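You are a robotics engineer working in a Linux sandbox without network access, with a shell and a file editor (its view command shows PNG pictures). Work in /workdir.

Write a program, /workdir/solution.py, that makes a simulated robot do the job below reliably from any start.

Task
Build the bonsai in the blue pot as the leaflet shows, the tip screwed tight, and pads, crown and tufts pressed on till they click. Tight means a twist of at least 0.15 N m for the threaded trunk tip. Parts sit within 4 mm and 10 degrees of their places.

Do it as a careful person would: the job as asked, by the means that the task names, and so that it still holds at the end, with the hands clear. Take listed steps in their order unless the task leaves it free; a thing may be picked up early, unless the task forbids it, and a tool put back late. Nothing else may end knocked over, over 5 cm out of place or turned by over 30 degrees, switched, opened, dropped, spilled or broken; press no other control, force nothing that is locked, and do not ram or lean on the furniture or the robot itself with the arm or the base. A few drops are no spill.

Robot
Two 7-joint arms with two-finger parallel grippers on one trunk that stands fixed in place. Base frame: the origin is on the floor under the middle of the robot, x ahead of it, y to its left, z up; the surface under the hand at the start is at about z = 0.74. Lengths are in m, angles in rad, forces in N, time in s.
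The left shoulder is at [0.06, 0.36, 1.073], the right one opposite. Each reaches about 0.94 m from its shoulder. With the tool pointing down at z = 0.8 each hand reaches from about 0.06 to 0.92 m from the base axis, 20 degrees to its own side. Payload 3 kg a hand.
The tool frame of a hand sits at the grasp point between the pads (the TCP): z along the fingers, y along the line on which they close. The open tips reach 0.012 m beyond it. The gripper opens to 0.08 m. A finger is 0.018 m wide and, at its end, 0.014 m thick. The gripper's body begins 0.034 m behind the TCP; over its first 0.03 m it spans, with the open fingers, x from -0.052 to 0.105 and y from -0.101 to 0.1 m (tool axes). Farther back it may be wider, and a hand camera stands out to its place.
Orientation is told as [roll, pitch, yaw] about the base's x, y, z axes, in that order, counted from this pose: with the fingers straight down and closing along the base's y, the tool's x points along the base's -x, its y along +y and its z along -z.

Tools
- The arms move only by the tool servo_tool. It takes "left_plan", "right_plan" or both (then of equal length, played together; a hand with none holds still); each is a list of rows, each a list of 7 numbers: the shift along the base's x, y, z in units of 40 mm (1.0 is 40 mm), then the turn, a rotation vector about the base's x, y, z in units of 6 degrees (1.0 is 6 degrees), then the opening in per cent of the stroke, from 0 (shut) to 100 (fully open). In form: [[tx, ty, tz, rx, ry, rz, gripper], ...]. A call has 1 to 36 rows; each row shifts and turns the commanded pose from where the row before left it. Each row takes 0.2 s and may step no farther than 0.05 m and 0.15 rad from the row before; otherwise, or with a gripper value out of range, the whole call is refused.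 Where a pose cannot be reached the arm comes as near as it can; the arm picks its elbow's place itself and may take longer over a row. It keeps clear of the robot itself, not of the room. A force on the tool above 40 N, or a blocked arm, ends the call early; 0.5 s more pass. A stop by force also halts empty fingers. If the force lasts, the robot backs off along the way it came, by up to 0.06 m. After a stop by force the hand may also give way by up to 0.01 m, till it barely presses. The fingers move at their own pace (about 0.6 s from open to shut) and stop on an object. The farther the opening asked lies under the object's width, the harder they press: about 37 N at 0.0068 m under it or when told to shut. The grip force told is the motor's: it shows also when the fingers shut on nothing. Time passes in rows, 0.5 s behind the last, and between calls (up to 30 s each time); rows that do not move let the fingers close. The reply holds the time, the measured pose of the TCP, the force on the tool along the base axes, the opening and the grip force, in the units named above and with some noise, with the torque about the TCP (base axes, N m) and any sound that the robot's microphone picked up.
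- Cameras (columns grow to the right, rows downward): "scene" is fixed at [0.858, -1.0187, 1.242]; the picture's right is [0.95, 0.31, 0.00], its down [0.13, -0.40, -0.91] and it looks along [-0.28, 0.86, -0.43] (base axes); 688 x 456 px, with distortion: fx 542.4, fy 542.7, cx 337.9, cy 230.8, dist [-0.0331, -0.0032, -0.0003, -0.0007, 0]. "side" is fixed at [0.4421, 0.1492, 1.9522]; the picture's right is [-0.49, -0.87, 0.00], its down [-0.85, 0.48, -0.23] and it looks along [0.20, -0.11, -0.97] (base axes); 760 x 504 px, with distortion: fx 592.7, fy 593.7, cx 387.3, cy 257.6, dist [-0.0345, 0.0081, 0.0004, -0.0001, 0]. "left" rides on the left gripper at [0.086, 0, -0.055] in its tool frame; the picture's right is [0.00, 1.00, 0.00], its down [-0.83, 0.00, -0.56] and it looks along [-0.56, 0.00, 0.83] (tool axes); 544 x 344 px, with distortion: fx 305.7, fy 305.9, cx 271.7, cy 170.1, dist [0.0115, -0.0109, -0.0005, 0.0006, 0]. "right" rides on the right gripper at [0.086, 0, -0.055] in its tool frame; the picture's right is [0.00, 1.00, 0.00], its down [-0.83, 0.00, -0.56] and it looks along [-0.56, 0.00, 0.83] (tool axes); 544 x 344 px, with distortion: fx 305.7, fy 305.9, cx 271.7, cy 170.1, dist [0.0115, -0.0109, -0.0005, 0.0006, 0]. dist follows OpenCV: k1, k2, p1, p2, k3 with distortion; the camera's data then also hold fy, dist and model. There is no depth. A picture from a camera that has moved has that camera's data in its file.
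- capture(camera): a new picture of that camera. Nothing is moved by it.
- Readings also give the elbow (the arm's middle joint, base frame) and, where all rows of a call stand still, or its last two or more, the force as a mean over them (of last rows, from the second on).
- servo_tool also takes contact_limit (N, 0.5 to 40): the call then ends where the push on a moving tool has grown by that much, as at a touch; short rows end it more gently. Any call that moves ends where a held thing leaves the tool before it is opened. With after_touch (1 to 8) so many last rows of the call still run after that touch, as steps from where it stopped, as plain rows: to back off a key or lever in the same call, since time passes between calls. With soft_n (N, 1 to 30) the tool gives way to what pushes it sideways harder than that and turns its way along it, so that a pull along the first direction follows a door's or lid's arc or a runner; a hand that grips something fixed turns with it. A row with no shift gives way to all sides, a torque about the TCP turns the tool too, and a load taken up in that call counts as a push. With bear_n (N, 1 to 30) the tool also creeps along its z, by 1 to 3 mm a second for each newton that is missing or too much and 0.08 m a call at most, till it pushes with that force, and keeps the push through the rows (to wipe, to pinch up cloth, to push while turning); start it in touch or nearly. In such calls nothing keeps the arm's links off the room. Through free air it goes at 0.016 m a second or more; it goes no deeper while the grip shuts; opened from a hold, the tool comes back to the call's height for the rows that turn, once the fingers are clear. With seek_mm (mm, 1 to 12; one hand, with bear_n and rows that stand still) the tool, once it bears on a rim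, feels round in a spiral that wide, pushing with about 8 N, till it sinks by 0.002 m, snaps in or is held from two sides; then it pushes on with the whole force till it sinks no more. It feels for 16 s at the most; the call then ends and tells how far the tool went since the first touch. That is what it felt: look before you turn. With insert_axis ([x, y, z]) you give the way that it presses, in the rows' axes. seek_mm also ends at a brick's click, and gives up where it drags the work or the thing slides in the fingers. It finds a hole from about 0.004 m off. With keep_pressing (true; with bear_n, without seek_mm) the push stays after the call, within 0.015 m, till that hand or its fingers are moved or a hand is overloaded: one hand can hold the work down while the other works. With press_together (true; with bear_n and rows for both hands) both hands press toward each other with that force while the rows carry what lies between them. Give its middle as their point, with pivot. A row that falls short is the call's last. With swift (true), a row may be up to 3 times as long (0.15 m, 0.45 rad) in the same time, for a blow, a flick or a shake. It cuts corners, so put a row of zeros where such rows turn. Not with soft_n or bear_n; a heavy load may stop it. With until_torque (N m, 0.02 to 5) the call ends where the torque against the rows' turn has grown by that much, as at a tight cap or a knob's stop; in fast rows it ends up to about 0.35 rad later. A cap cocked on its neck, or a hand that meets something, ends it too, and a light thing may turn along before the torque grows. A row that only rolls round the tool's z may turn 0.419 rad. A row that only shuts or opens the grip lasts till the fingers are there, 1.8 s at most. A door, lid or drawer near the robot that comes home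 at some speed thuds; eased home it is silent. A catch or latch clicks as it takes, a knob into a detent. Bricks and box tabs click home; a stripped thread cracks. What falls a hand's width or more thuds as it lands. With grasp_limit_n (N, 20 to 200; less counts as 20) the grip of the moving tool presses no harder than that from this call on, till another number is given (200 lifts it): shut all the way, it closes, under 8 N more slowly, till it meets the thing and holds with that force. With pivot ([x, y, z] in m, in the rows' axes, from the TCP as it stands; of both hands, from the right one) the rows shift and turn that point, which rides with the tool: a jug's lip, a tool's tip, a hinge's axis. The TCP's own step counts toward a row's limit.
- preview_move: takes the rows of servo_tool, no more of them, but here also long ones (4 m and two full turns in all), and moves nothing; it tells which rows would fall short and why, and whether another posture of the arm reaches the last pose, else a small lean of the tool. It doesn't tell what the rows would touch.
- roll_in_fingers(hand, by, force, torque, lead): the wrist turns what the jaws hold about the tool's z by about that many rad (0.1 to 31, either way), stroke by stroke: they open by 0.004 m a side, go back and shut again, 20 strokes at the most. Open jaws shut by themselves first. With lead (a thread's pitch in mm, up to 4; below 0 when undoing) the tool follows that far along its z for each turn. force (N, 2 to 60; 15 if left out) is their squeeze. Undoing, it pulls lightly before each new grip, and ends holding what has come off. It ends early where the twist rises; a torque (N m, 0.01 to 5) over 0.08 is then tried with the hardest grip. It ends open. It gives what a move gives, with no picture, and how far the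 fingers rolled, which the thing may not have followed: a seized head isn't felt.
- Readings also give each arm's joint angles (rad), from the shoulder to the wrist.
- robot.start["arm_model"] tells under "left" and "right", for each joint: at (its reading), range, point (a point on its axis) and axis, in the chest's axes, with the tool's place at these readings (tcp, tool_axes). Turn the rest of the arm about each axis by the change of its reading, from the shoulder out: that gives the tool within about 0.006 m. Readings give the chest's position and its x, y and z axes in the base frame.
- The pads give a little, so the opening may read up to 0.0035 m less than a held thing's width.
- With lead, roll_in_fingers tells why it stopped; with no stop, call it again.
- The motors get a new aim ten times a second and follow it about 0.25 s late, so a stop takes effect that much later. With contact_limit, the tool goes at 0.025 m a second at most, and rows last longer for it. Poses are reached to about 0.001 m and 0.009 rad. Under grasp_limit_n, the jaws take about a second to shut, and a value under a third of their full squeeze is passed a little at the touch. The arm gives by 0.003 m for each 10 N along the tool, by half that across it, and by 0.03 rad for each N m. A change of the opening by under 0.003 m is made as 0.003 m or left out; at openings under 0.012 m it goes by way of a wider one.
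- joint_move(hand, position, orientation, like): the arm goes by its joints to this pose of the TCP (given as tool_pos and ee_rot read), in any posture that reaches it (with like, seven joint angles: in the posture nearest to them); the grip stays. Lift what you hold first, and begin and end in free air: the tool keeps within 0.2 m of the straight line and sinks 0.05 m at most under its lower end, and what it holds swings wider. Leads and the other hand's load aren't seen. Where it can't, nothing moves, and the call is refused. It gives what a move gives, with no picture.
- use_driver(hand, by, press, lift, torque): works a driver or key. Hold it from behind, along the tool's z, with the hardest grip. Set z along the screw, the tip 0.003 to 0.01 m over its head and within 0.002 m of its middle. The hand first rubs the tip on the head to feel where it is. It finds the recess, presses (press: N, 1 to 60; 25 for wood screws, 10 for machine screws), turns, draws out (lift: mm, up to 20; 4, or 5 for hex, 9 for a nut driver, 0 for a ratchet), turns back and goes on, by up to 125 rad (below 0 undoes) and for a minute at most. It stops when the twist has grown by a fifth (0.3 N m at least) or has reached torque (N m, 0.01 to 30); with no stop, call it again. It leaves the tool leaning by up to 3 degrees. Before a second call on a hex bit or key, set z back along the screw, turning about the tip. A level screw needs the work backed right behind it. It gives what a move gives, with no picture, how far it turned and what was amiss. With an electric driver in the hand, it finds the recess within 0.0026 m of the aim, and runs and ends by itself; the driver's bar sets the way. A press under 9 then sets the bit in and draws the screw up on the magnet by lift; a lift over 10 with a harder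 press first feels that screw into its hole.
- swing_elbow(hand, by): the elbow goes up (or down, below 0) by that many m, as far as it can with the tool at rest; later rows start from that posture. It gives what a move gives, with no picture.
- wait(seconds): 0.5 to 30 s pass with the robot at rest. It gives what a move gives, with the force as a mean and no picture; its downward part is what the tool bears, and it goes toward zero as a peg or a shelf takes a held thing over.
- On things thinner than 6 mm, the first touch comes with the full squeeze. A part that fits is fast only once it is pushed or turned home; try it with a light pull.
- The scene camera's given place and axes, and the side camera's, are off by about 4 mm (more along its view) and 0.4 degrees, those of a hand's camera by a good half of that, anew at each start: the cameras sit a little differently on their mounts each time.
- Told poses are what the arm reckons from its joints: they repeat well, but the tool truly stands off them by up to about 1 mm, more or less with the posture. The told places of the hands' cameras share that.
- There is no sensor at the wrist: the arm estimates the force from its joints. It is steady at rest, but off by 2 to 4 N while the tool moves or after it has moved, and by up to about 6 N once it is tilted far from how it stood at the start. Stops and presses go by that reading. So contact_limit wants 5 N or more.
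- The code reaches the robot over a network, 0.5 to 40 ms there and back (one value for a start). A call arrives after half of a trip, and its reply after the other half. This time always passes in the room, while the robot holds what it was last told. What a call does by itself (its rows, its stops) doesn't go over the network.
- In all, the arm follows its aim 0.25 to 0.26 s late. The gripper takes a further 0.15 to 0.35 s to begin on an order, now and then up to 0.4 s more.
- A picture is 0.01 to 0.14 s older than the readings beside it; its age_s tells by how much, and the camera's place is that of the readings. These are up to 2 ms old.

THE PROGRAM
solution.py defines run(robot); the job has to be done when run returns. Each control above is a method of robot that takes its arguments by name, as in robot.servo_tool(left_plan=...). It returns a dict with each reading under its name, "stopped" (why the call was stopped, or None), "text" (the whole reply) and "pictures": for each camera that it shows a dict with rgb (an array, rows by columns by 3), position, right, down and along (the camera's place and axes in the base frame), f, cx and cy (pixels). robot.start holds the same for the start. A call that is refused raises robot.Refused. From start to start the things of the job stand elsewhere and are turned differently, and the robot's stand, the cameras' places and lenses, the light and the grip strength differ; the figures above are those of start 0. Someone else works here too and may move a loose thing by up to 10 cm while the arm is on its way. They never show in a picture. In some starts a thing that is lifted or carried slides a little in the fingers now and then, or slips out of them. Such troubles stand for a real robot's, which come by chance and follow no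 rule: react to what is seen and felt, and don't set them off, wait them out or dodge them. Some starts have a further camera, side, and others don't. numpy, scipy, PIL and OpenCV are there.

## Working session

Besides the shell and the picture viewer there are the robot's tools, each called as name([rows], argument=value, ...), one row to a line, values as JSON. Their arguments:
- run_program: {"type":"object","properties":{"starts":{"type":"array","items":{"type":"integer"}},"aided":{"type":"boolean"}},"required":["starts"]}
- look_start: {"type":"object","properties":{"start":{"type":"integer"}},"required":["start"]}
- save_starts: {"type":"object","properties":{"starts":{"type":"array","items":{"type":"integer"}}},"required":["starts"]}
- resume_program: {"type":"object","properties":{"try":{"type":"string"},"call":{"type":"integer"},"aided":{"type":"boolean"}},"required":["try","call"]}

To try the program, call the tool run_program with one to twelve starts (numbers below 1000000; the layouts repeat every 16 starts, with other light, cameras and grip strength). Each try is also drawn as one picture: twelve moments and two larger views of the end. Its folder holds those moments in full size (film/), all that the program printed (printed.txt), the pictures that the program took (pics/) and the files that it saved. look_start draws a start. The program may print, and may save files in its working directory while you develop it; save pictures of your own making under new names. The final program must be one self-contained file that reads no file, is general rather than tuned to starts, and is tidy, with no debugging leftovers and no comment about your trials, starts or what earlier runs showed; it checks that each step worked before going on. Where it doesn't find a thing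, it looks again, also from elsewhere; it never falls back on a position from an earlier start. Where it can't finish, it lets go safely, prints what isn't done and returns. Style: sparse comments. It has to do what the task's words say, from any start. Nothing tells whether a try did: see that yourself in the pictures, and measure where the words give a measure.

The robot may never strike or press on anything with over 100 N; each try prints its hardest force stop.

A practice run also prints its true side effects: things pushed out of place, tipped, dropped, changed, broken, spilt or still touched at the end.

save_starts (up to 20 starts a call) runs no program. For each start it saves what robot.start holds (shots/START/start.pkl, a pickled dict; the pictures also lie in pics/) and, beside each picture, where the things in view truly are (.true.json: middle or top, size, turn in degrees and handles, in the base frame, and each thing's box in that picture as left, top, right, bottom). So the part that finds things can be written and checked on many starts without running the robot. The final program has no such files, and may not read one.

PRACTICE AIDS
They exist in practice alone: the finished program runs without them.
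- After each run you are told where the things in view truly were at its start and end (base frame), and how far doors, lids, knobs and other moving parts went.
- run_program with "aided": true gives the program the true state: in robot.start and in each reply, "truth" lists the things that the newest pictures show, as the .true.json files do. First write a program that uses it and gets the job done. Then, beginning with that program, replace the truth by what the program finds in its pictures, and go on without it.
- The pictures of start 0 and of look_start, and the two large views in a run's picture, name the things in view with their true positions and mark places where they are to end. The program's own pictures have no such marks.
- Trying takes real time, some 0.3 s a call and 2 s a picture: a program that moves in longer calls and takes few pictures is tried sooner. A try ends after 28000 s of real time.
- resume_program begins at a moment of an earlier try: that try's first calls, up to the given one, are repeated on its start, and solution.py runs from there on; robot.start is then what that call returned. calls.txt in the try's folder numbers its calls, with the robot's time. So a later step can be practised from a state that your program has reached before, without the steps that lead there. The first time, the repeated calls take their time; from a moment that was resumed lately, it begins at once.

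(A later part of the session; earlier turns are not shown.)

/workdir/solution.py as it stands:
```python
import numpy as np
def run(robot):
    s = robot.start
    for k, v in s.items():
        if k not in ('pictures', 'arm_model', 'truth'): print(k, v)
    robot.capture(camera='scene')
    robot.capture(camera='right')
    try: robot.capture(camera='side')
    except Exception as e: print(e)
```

View /workdir/tmp/a.png

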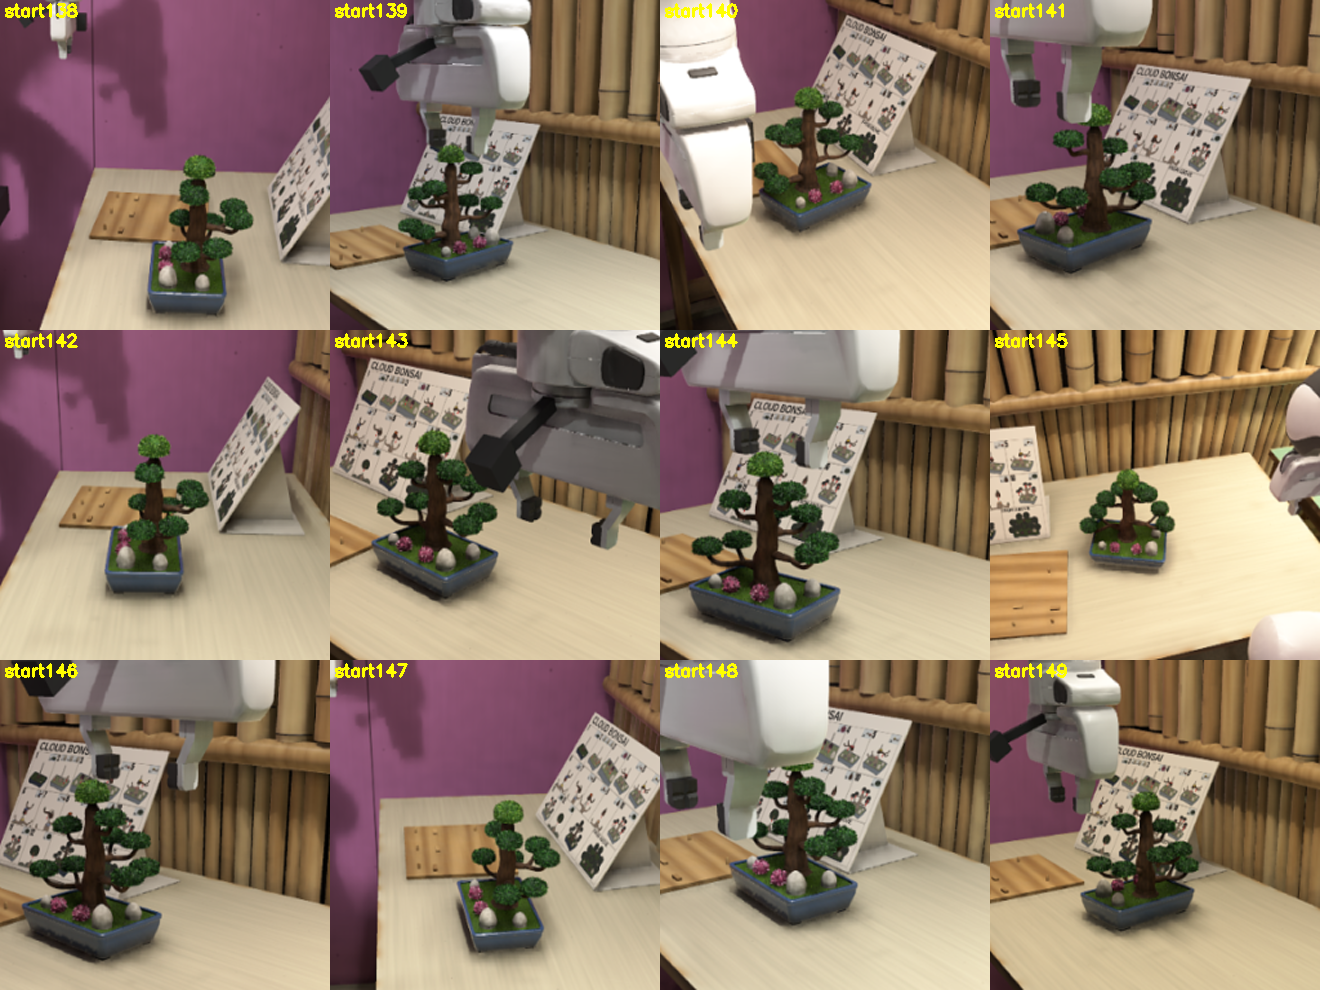

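```bash
cd /workdir && ls runs/059_start147/pics; cp tmp/sol_dev11.py solution.py; grep -n "^\[.*\] pot\|shift_pot" runs/058_start147/log.txt | cut -c1-200; cat src/g_bench.py
```

```text
259_scene.json
259_scene.png
260_right.json
260_right.png
261_side.json
261_side.png
6:[196|19|c105] pot [669.2 -37.1 742.3] z[0.0, 0.0, 1.0] h-87.6 mounts [array([ 0.6, -0.3, -1.5, -2. ,  0.4, -0.4, -2.6]), array([-0.3, -1.4,  3.8, -3.9,  0. , -2.3, -1.4])]
8:[196|24|c105] >> shift_pot [-34.6 -20.    0. ]mm [0. 0. 0.]deg
25:[328|48|c166] >> shift_pot [-20.   34.6   0. ]mm [  0.   0. -20.]deg
45:[522|64|c263] pot [618.  -17.2 743.2] z[-0.0, -0.0, 1.0] h-109.5 mounts [array([ 0.6, -0.3, -1.5, -2. ,  0.4, -0.4, -2.6]), array([-0.3, -1.4,  3.8, -3.9,  0. , -2.3, -1.4])]
47:[522|70|c263] >> shift_pot [ 51.2 -19.9  -1. ]mm [-0.1  0.2 21.9]deg
63:[679|87|c347] pot [669.8 -35.6 742.8] z[-0.0, -0.0, 1.0] h-87.3 mounts [array([ 0.6, -0.3, -1.5, -2. ,  0.4, -0.4, -2.6]), array([-0.3, -1.4,  3.8, -3.9,  0. , -2.3, -1.4])]
73:[772|101|c402] pot [670.2 -35.7 742.1] z[-0.0, -0.0, 1.0] h-87.4 mounts [array([ 0.6, -0.3, -1.5, -2. ,  0.4, -0.4, -2.6]), array([-0.3, -1.4,  3.8, -3.9,  0. , -2.3, -1.4])]


# ---------------------------------------------------------------- what is known of the bench

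STAGE = (0.5, 0.0)  # where both hands reach


class Bench:
    def __init__(self):
        self.floor, self.pot = TABLE_HEIGHT, None
        self.table = self.leaflet = self.board = None
        self.fixtures = self.reserved = self.snags = np.zeros((0, 4))
        self.loose, self.built = [], []

    def on_board(self, xy, margin=0.0):
        return self.board is not None and cv2.pointPolygonTest(
            np.float32(self.board), tuple(map(float, xy)), True) > -margin

    def floor_at(self, xy):
        return self.floor + BOARD_HEIGHT * self.on_board(xy)

    def parts(self, kind):
        """The loose parts of a kind, the nearest to the pot first."""
        return sorted((part for part in self.loose if part.kind == kind), key=self.distance)

    def count(self):
        return Counter(part.kind for part in self.loose)

    def distance(self, part):
        return norm(part.T[:2, 3] - self.pot[:2, 3])

    def near_pot(self):
        return [part for part in self.loose if self.distance(part) < 0.3 and not part.perched]

    def balls(self, without=(), built=None, pot=None):
        """All obstacles but the given loose parts; `built` and `pot` look ahead to a later state."""
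        pot = self.pot if pot is None else pot
        parts = [placed(part.T, BALLS[part.kind]) for part in self.loose if part not in without]
        if pot is not None:
            parts += [placed(pot @ step.seat, BALLS[step.kind]) for step in built or self.built]
            parts.append(placed(pot, POT_BALLS))
        return np.vstack([self.fixtures, self.snags, *parts])

    def swept(self, goal):
        """The room that the pot takes on its way to the goal."""
        way = difference(goal, self.pot)
        return np.vstack([placed(nudged(self.pot, way * t), POT_BALLS[POT_BALLS[:, 2] < MOSS * MM + 0.001])
                          for t in np.linspace(0, 1, int(norm(way[:3]) / 0.02) + 3)])

    def in_way(self, balls):
        return [part for part in self.loose if ball_gap([placed(part.T, BALLS[part.kind])], balls)[0] < 0.005]

    def looks_bare(self, balls, views):
        """Whether the pictures show no part's colour on the table under these balls."""
        grid = Grid(balls[:, :2].min(0) - 0.02, balls[:, :2].max(0) + 0.02)
        hidden = self.masks(views, self.pot_bodies())
        colours = grid.fuse(views, hidden, self.floor + 0.014, "leaf", "tuft", "stone", "bark")
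        under = np.zeros(colours.shape[1:], np.uint8)
        cv2.fillConvexPoly(under, cv2.convexHull(np.int32((balls[:, 1::-1] - grid.low[::-1]) / CELL)), 1)
        return (disc_mean(colours.max(0), 0.009) * under).max() < 0.45

    def pot_spots(self, around, radii):
        """Poses round about to which the pot can slide; first those with little in the way, and toward the robot."""
        spots = []
        for radius, way, yaw in product(radii, np.radians([0, 30, -30, 60, -60, 90, -90]), np.radians([0, 20, -20])):
            T = nudged(around, np.r_[-radius * yawed(way)[:, 0], UP * yaw])
            swept = self.swept(T)
            base = swept[swept[:, 2] < self.floor + 0.02]
            if not any(self.on_board(p[:2], 0.002) for p in base[::2]) and ball_gap([base], self.fixtures)[0] > -0.002:
                spots.append((len(self.in_way(swept)) + abs(way) + abs(yaw) + 20 * radius, T))
        yield from (T for _, T in sorted(spots, key=lambda spot: spot[0]))

    def pot_model(self, only=None):
        """The pot with all that is built, or `only` one step's part in its own frame; the rest just hides things."""
        stack = sum(step.kind in SECTIONS for step in self.built)
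        pieces = tray_pieces()
        if not any(step.kind == "tip" for step in self.built):
            pieces += rod_pieces(min(STUMP_TOP + SECTION_PITCH * stack, ROD_TOP - 1))
        if only:
            pieces = [(BLANK, points) for _, points in pieces]
        for step in self.built:
            shown = step is only if only else step.kind in SECTIONS
            swell = 1 if shown or step.kind in SECTIONS else 1.08
            pieces += [(material if shown else BLANK, apply(step.seat, points * swell * MM) / MM)
                       for material, points in part_pieces(step.kind)]
        frame = inverse(only.seat) if only else np.eye(4)
        return Model([(material, apply(frame, points * MM) / MM) for material, points in pieces])

    def tree_bodies(self):
        return [body for step in self.built for body in MODELS[step.kind].bodies(self.pot @ step.seat)]

    def pot_bodies(self):
        x, y = POT_HALF
        return [apply(self.pot, box(-x, x, -y, y, 0, RIM_TOP) * MM), *self.pot_model().bodies(self.pot)]

    def masks(self, views, bodies=()):
        """For each view, the mask of the hand, the leaflet and the given bodies."""
        if self.leaflet is not None:
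            bodies = [*bodies, np.vstack([self.leaflet, self.leaflet * [1, 1, 0] + UP * self.floor])]
        return [view.mask(bodies) for view in views]

    def map_fixtures(self, views):
        leaflet = find_leaflet(views, np.random.default_rng(0))
        self.leaflet = self.leaflet if leaflet is None else leaflet
        hidden = self.masks(views)
        self.table = find_table(views, hidden)
        self.board = find_board(Grid(*self.table), views, hidden)
        self.map_obstacles()

    def map_obstacles(self):
        balls = [np.zeros((0, 4))]
        if self.leaflet is not None:
            sides = [spaced(self.leaflet[i:i + 2], 0.014) for i in (0, 2)]
            lines = [*zip(*sides), *((p, [*p[:2], self.floor]) for side in sides for p in side)]
            behind = unit((self.leaflet[1] - self.leaflet[0]) * [1, 1, 0]) * 0.006
            balls += [balls_at(spaced(line, 0.014) + behind, 0.008) for line in lines]
        if self.board is not None:
            corners = np.c_[self.board, np.full(4, self.floor + BOARD_HEIGHT - 0.003)]
            balls.append(balls_at(spaced([*corners, corners[0]], 0.006), 0.0035))
            balls += [balls_at(spaced([p, p + corners[3] - corners[0]], 0.013), 0.003)
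                      for p in spaced(corners[:2], 0.013)]
            yaw = (heading(corners[1] - corners[0]) + np.pi / 4) % (np.pi / 2) - np.pi / 4
            balls.append(placed(pose(yawed(yaw), corners.mean(0) + UP * 0.003), board_balls()))
        self.fixtures = np.vstack(balls)

    def find_pot(self, views):
        hidden = self.masks(views)
        rough = find_pot(Grid(*self.table), views, hidden)
        starts = [] if rough is None else [shifted(rough, UP * (self.floor - rough[2, 3])) @ pose(yawed(flip))
                                           for flip in (0, np.pi)]
        fits = []
        for T in starts + [self.pot] * (self.pot is not None):
            near, masks = best_views(views, hidden, T[:3, 3], 4)
            fits.append(fit_pose(self.pot_model(), T, near, doubt(0.006, 0.001, 0.002, 0.06), (8, 6, 4, 3), masks))
        fits = [fit for fit in fits if fit.share(RIM) > 0.3]
        if fits:
            self.pot = max(fits, key=lambda fit: fit.share(IN_MOSS, STEEL, BARK, DISC)).T
        return bool(fits)

    def fit_pot(self, views):
        return fit_pose(self.pot_model(), self.pot, views, doubt(0.0015, 0.0004, 0.001, 0.015), (8, 5, 3, 2),
                        self.masks(views))

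    def find_parts(self, views, wanted):
        """Finds the parts on the table; one that turns up anew may have tumbled."""
        low, high = self.table
        hidden = self.masks(views, self.pot_bodies())
        known, self.loose = [part for part in self.loose if not part.perched], []
        for new in find_parts(Grid(low - 0.005, high - 0.01), views, hidden, self.floor_at, wanted, known):
            part = next((old for old in known if old.kind == new.kind and old not in self.loose
                         and norm(old.T[:2, 3] - new.T[:2, 3]) < 0.025), None)
            if part is None:
                part, new.sure = new, new.sure and not (known or self.built)
            part.T = new.T
            self.loose.append(part)

    def find_perched(self, kind, views):
        """The best fit of a part that may have fallen onto the pot or the tree."""
        bodies = self.tree_bodies() + [body for part in self.loose for body in MODELS[part.kind].bodies(part.T)]
        hidden = self.masks(views, bodies)
        top = max([MOSS * MM] + [step.place[2, 3] + 0.03 for step in self.built]) + 0.04
        cells = np.mgrid[-0.14:0.14:0.005, -0.11:0.13:0.005, MOSS * MM:top:0.005]
        points = apply(self.pot, cells.reshape(3, cells.shape[1], -1).T)
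        colour = "stone" if kind in HOLLOWS else "bark" if kind == "tip" else kind
        radius, score = GRIPS[kind][1] * MM / 2, 0
        for view, mask in zip(views, hidden):
            size = radius * view.focal[0] / norm(view.camera[:3, 3] - points.mean((0, 1)))
            layer = np.where(mask, 0, view.layer(colour) - 0.3).astype(np.float32)
            uv = view.project(points)
            score += view.inside(uv) * view.sample(uv, cv2.GaussianBlur(layer, (0, 0), size / 2))
        middles = []
        for _ in range(4):
            middles.append(points.reshape(-1, 3)[score.argmax()])
            score[np.linalg.norm(points - middles[-1], axis=-1) < 0.02] = -np.inf
        if kind in SECTIONS:
            starts = [T for disc in middles for T in section_starts(kind, disc, views, hidden, self.floor)]
            return fit_best(MODELS[kind], starts, views, hidden, doubt(0.005, 0.005, 0.3, 0.1), (10, 7, 5, 3, 2))
        return fit_posture(kind, middles, views, hidden)

    def free_spots(self, part, tilt, near=STAGE):
        """Roomy poses on the bare table, with that tilt or, for None, as the part lay."""
        grid = Grid(*self.table)
        last = np.array(grid.xy.shape[:2]) - 1
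        free = np.pad(np.ones(last - 1, np.uint8), 1)
        cells = np.int32(np.clip((np.vstack([self.balls(), self.reserved])[:, :2] - grid.low) / CELL, 0, last))
        free[cells[:, 0], cells[:, 1]] = 0
        room = cv2.distanceTransform(free, cv2.DIST_L2, 5) * CELL
        places = grid.xy[::6, ::6].reshape(-1, 2)
        under_tree = ramp(np.linalg.norm(places - apply(self.pot, np.r_[ROD, 0] * MM)[:2], axis=1), 0.24, 0.16)
        bother = 0.1 * (np.linalg.norm(places - near, axis=1) + under_tree)
        spins = YAWS[::9 if part.kind in SECTIONS else 18] if tilt else YAWS[:1]
        leans, spots = [pose(part.T[:3, :3])] if tilt is None else pose(turn([0, tilt, 0])) @ spins, []
        for yaw, lean in product(YAWS[::3], leans):
            T = grounded(part.kind, yaw @ lean, self.floor)
            points = apply(T, MODELS[part.kind].points[::5])
            cells = np.int32(np.clip((places[:, None] + points[:, :2] - grid.low) / CELL, 0, last))
            least = room[cells[..., 0], cells[..., 1]].min(1)
            merit = np.minimum(least, 0.1 if part.tumbled else 0.05) - bother
            merit[least < 0.02] = -np.inf
            for _ in range(4):
                if np.isfinite(merit.max()):
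                    place = places[merit.argmax()]
                    spots.append(shifted(T, [*place, 0]))
                    merit[np.linalg.norm(places - place, axis=1) < 0.06] = -np.inf
        return np.reshape(spots, (-1, 4, 4))
```

```bash
cd /workdir && python3 -c "
from PIL import Image
a=Image.open('runs/059_start147/pics/259_scene.png'); b=Image.open('runs/059_start147/pics/261_side.png')
W=Image.new('RGB',(a.width+b.width,max(a.height,b.height))); W.paste(a,(0,0)); W.paste(b,(a.width,0)); W.save('tmp/b.png')"; cat src/h_plan.py
```

```text
# ---------------------------------------------------------------- choosing how to carry a part

# the height on a part's axis at which the pads close, and its width there, in mm
GRIPS = {"large rock": (19, 36), "medium rock": (15, 28.5), "small rock": (13, 22.5), "tuft": (9, 28), "pad": (9, 51.5),
         "crown": (11, 57.5), "tip": (9, 26.5), "red": (14, 41), "yellow": (14, 37.5), "blue": (14, 35),
         "white": (14, 32), "orange": (14, 29.5)}
COLLAR_WIDTH, ROD_WIDTH, STUD_WIDTH = 0.013, 0.009, 0.007
PLAY_TO_PICK, PLAY_TO_LEAVE = 0.009, 0.005
HIGH, LOW = 0.11, 0.045  # heights to look from
APART = 0.12  # between the hands before and after a handover
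LEANS = (0, -15, 15, -28, 28, -41)


def grip_point(kind):
    height = GRIPS[kind][0]
    foot, top = np.array(SECTIONS[kind][:2])[:, :2] if kind in SECTIONS else np.zeros((2, 2))
    return np.r_[foot + (top - foot) * height / SECTION_HEIGHT, height] * MM


class Hold:
    """A part's pose in the tool frame, its width there, and how far above its seat the hand has to let it go."""

    def __init__(self, cost, T, width, drop=0.0):
        self.cost, self.T, self.width, self.drop = cost, T, width, drop

    def clears_foot(self):
        """Whether the whole hand keeps above the part's underside."""
        return hand_height(inverse(self.T)[None], self.width + PLAY_TO_PICK)[0] > 0.0015


def holds_at(point, width, turns, leans, touches):
    """Holds of a point; `touches` are where it meets the pads, as the tool's x and z in mm."""
    for lean, (x, z), (cost, R) in product(leans, touches, turns):
        R = turn([0, np.radians(lean), 0]) @ DOWNWARD @ R
        cost += abs(lean) / 90 + (abs(x) + z - 2.5) / 12
        yield Hold(cost, pose(R, np.array([x, 0, z]) * MM - R @ point), width)


def round_holds(kind, rough):
    leans = [8, 15, 22, 29, 36, 43, 49, 55, *range(65, 146, 10), 130, 140] + [155, 168] * rough
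    leans = [0, *(s * lean for lean in leans for s in (-1, 1))] + [180] * rough
    turns = [(0.0, np.eye(3))] + [(1.0, turn([roll, 0, 0])) for roll in (-0.2, 0.2) if rough]
    touches = [(0, 2.5), (0, 5), (0, 7.5), (-4, 8), (4, 8)] + [(0, 10.5)] * (rough and kind in LEAFY)
    return holds_at(grip_point(kind), GRIPS[kind][1] * MM, turns, leans, touches)


def askew_holds():
    """Holds of the lying tip at any turn of the hand, even end to end."""
    for T in YAWS:
        R = T[:3, :3] @ turn([0, TIP_LEAN, 0])
        middle, span = UP * 0.013, MODELS["tip"].points @ R[1]
        middle = middle + R[1] * ((span.min() + span.max()) / 2 - middle @ R[1])
        yield from holds_at(middle, np.ptp(span), [(0.6 + 2 * abs(R[1, 2]), R)], (*LEANS, -35, -47),
                            [(0, 2.5), (0, 5), (0, 8)])


def section_holds(kind, rough):
    # a slanted trunk tips in jaws that close along its slant
    slants = np.abs(YAWS[:, 1, :2] @ np.subtract(*SECTIONS[kind][:2])[:2])
    turns = [(0.1 * slant + (slant > 1.8), T[:3, :3]) for slant, T in zip(slants, YAWS) if rough or slant < 1.8]
    groups = [(holds_at(grip_point(kind), GRIPS[kind][1] * MM, turns, LEANS, [(0, 2.5), (0, 5), (0, 8), (0, 11)]),
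               twig_balls(kind))]
    for nodes in SECTIONS[kind][3] if rough else ():
        collar = np.r_[nodes[-1][:2], PEG_FOOT - 1.5] * MM
        groups.append((holds_at(collar, COLLAR_WIDTH, [(1.5, T[:3, :3]) for T in YAWS], LEANS, [(0, 7)]), BALLS[kind]))
    for group, body in groups:
        for hold in group:
            tools = np.array([shifted(inverse(hold.T), UP * rise) for rise in (0, 0.012, 0.03)])
            if hand_gap(tools, hold.width + PLAY_TO_PICK, body).min() > 0.0025:
                yield hold


def backs_out(hold, balls):
    """Whether the opened hand can leave a hold backward, past these balls in the part's frame."""
    tools = np.array([backed(inverse(hold.T), by) for by in (0, 0.012, 0.025, 0.045)])
    return all(hand_gap(tool[None], hold.width + PLAY_TO_PICK, balls)[0] > 0.002 for tool in tools)


def twig_holds(kind):
    """Holds of a twig from any side."""
    for nodes, i in product(SECTIONS[kind][3], (4, 6, 8)):
        line, radii = twig_line(nodes)
        along = align(line[i + 1] - line[i - 1], (1, 0, 0))
        rolls = np.radians(np.arange(0, 360, 10))
        turns = [(2.5, yawed(flip) @ turn([roll, 0, 0]) @ along) for flip in (0, np.pi) for roll in rolls]
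        for hold in holds_at(line[i] * MM, 2 * radii[i] * MM, turns, (0, -28, 28, -50), [(0, 7), (0, 9)]):
            if backs_out(hold, BALLS[kind]):
                yield hold


def drop_of(hold, entry):
    """How far a section is above its seat when the rod through it comes near the hand."""
    depths = np.arange(0.03, entry, 0.003)
    tools = np.array([shifted(inverse(hold.T), -UP * depth) for depth in depths]).reshape(-1, 4, 4)
    blocked = depths[hand_gap(tools, OPEN, balls_at([0, 0, 0], 0.0055)) < 0.002]
    return entry - blocked[0] + 0.003 if len(blocked) else 0.0


@cache
def holds(kind, entry=None):
    """The ways to hold a part for a seat with that entry, or else just to move it aside; the best first."""
    options = list((section_holds if kind in SECTIONS else round_holds)(kind, entry is None))
    if entry is None:
        options += askew_holds() if kind == "tip" else twig_holds(kind) if kind in SECTIONS else []
    elif kind in SECTIONS:
        for hold in options:
            hold.drop = drop_of(hold, entry)
            hold.cost += hold.drop / 0.05
    elif kind == "tip":
        for hold in options:
            hold.cost += 0.6 * (hold.T[0, 2] < 0 and hold.T[2, 2] > -0.6)  # the camera would look from below
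    else:
        options = [hold for hold in options if hold.clears_foot()]
    return sorted(options, key=lambda hold: hold.cost)


def swinging_holds(kind):
    """Holds of a twig's collar that close round the rod's axis."""
    options = []
    for x, y, _ in (nodes[-1] for nodes in SECTIONS[kind][3]):
        turns = [(abs(off), yawed(off + flip - heading((x, y)))) for off in (0, -0.3, 0.3) for flip in (0, np.pi)]
        options += holds_at(np.array([x, y, PEG_FOOT - 1.5]) * MM, COLLAR_WIDTH, turns, LEANS, [(0, 7)])
    return sorted(options, key=lambda hold: hold.cost)


def pushing_holds(kind):
    """Ways to set the lowest edge of the shut fingers on a part's top."""
    top, upright = UP * PROFILES[kind][-1][0] * MM, [(0, np.eye(3))]
    return [hold for lean in (*LEANS, -52) for hold in holds_at(top, 0.0, upright, [lean], [(8 * np.sign(lean), 12)])]


def pot_holds(built):
    """Holds of the pot by the highest thing that is fast on it: the rod, its stud or the tip."""
    kinds, handle = [step.kind for step in built], (ROD_TOP - 11, ROD_WIDTH, 2.5)
    if "tip" in kinds:
        handle = ROD_TOP + 12, GRIPS["tip"][1] * MM, 5
    elif "orange" in kinds:
        handle = STUD_TOP - 4, STUD_WIDTH, 8
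    height, width, touch = handle
    turns = [(0.2 * (k % 2), yawed(k * np.pi / 2)) for k in range(4)]
    options = holds_at(np.r_[ROD, height] * MM, width, turns, (0, -15, 15, -28), [(0, touch)])
    return sorted(options, key=lambda hold: hold.cost)


def equivalents(kind, T):
    """The poses that a part cannot be told from."""
    if kind in SECTIONS:
        return T[None]
    spins = YAWS if tilt_of(T) < 0.5 else np.vstack([YAWS, YAWS @ pose(yawed(np.radians(5)))])
    return pose(yawed(heading(T[:3, 2])) @ turn([0, tilt_of(T), 0]), T[:3, 3]) @ spins


class Visit:
    """Poses of a part, at one of which the hand is to take or leave it among these obstacles."""

    def __init__(self, poses, balls, floor, play=PLAY_TO_PICK, entry=0.0):
        self.poses, self.balls, self.floor, self.play, self.entry = poses, balls, floor, play, entry

    def costs(self, hand, hold):
        tools = pose(None, UP * hold.drop * (self.entry > 0)) @ self.poses @ inverse(hold.T)
        return hand.rate(tools, hold.width + self.play, self.balls, self.floor, HIGH + max(self.entry - hold.drop, 0))


class Plan:
    """A hand, its hold, and the part's poses at the first and the last visit."""

    def __init__(self, cost, hand, hold, poses):
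        self.cost, self.hand, self.hold, self.start, self.goal = cost, hand, hold, poses[0], poses[-1]


def plan_carry(hands, options, *visits, enough=0.0):
    """The cheapest hand and hold that serve all the visits (or any that cost less than `enough`), or None."""
    best, least = None, np.inf
    for hold, hand in product(options, hands):
        if hold.cost > least - 0.1 or least < enough:
            break
        total, poses = hold.cost, []
        for visit in visits:
            costs = visit.costs(hand, hold)
            total += costs.min()
            poses.append(visit.poses[costs.argmin()])
            if total >= least:
                break
        else:
            best, least = Plan(total, hand, hold, poses), total
    return best


def plan_meeting(giver, first, taker, second, balls, floor):
    """The part's pose in mid-air at which both hands can hold it, facing each other, or None."""
    between = align(first.T[2, :3] - second.T[2, :3], (0, -giver.side, 0))
    poses = np.array([pose(turn([0, roll, 0]) @ between, (x, 0, floor + z))
                      for roll in np.radians(np.arange(0, 360, 15)) for x in (0.45, 0.55) for z in (0.2, 0.3, 0.4)])
    costs = 3 * (poses[:, 2, 3] - floor)
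    for (hand, hold), by in product(((giver, first), (taker, second)), (0, APART)):
        costs += hand.rate(backed(poses @ inverse(hold.T), by), OPEN, balls + [0, 0, 0, 0.03], floor + 0.03, 0)
    return poses[costs.argmin()] if np.isfinite(costs.min()) else None


def plan_handover(hands, kind, pickup):
    """Plans for one hand to pick a part up as it lies and for the other to take it from its top, or None."""
    twigs = twig_balls(kind) if kind in SECTIONS else np.array([[0, 0, -1, 0]])
    standing = [hold for hold in holds(kind)
                if hold.cost < 1 and hold.T[2, 2] < -0.7 and backs_out(hold, twigs) and hold.clears_foot()]
    if kind not in SECTIONS:
        standing = [Hold(hold.cost, hold.T @ YAWS[9], hold.width) for hold in standing]
    from_below = sorted(holds(kind), key=lambda hold: hold.cost - 3 * hold.T[2, 2])
    for first, (giver, taker) in product(from_below, (hands, hands[::-1])):
        lift = plan_carry([giver], [first], pickup)
        if not lift or lift.cost > first.cost + 1 or not backs_out(first, twigs):
            continue
        body = placed(inverse(first.T), hand_balls(first.width + PLAY_TO_PICK))
        for second in standing:
            if first.T[2, :3] @ second.T[2, :3] < 0.2 and backs_out(second, body) and backs_out(
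                    first, placed(inverse(second.T), hand_balls(second.width + PLAY_TO_PICK))):
                meeting = plan_meeting(giver, first, taker, second, pickup.balls, pickup.floor)
                if meeting is not None:
                    return lift, Plan(0, taker, second, [meeting])
    return None
```

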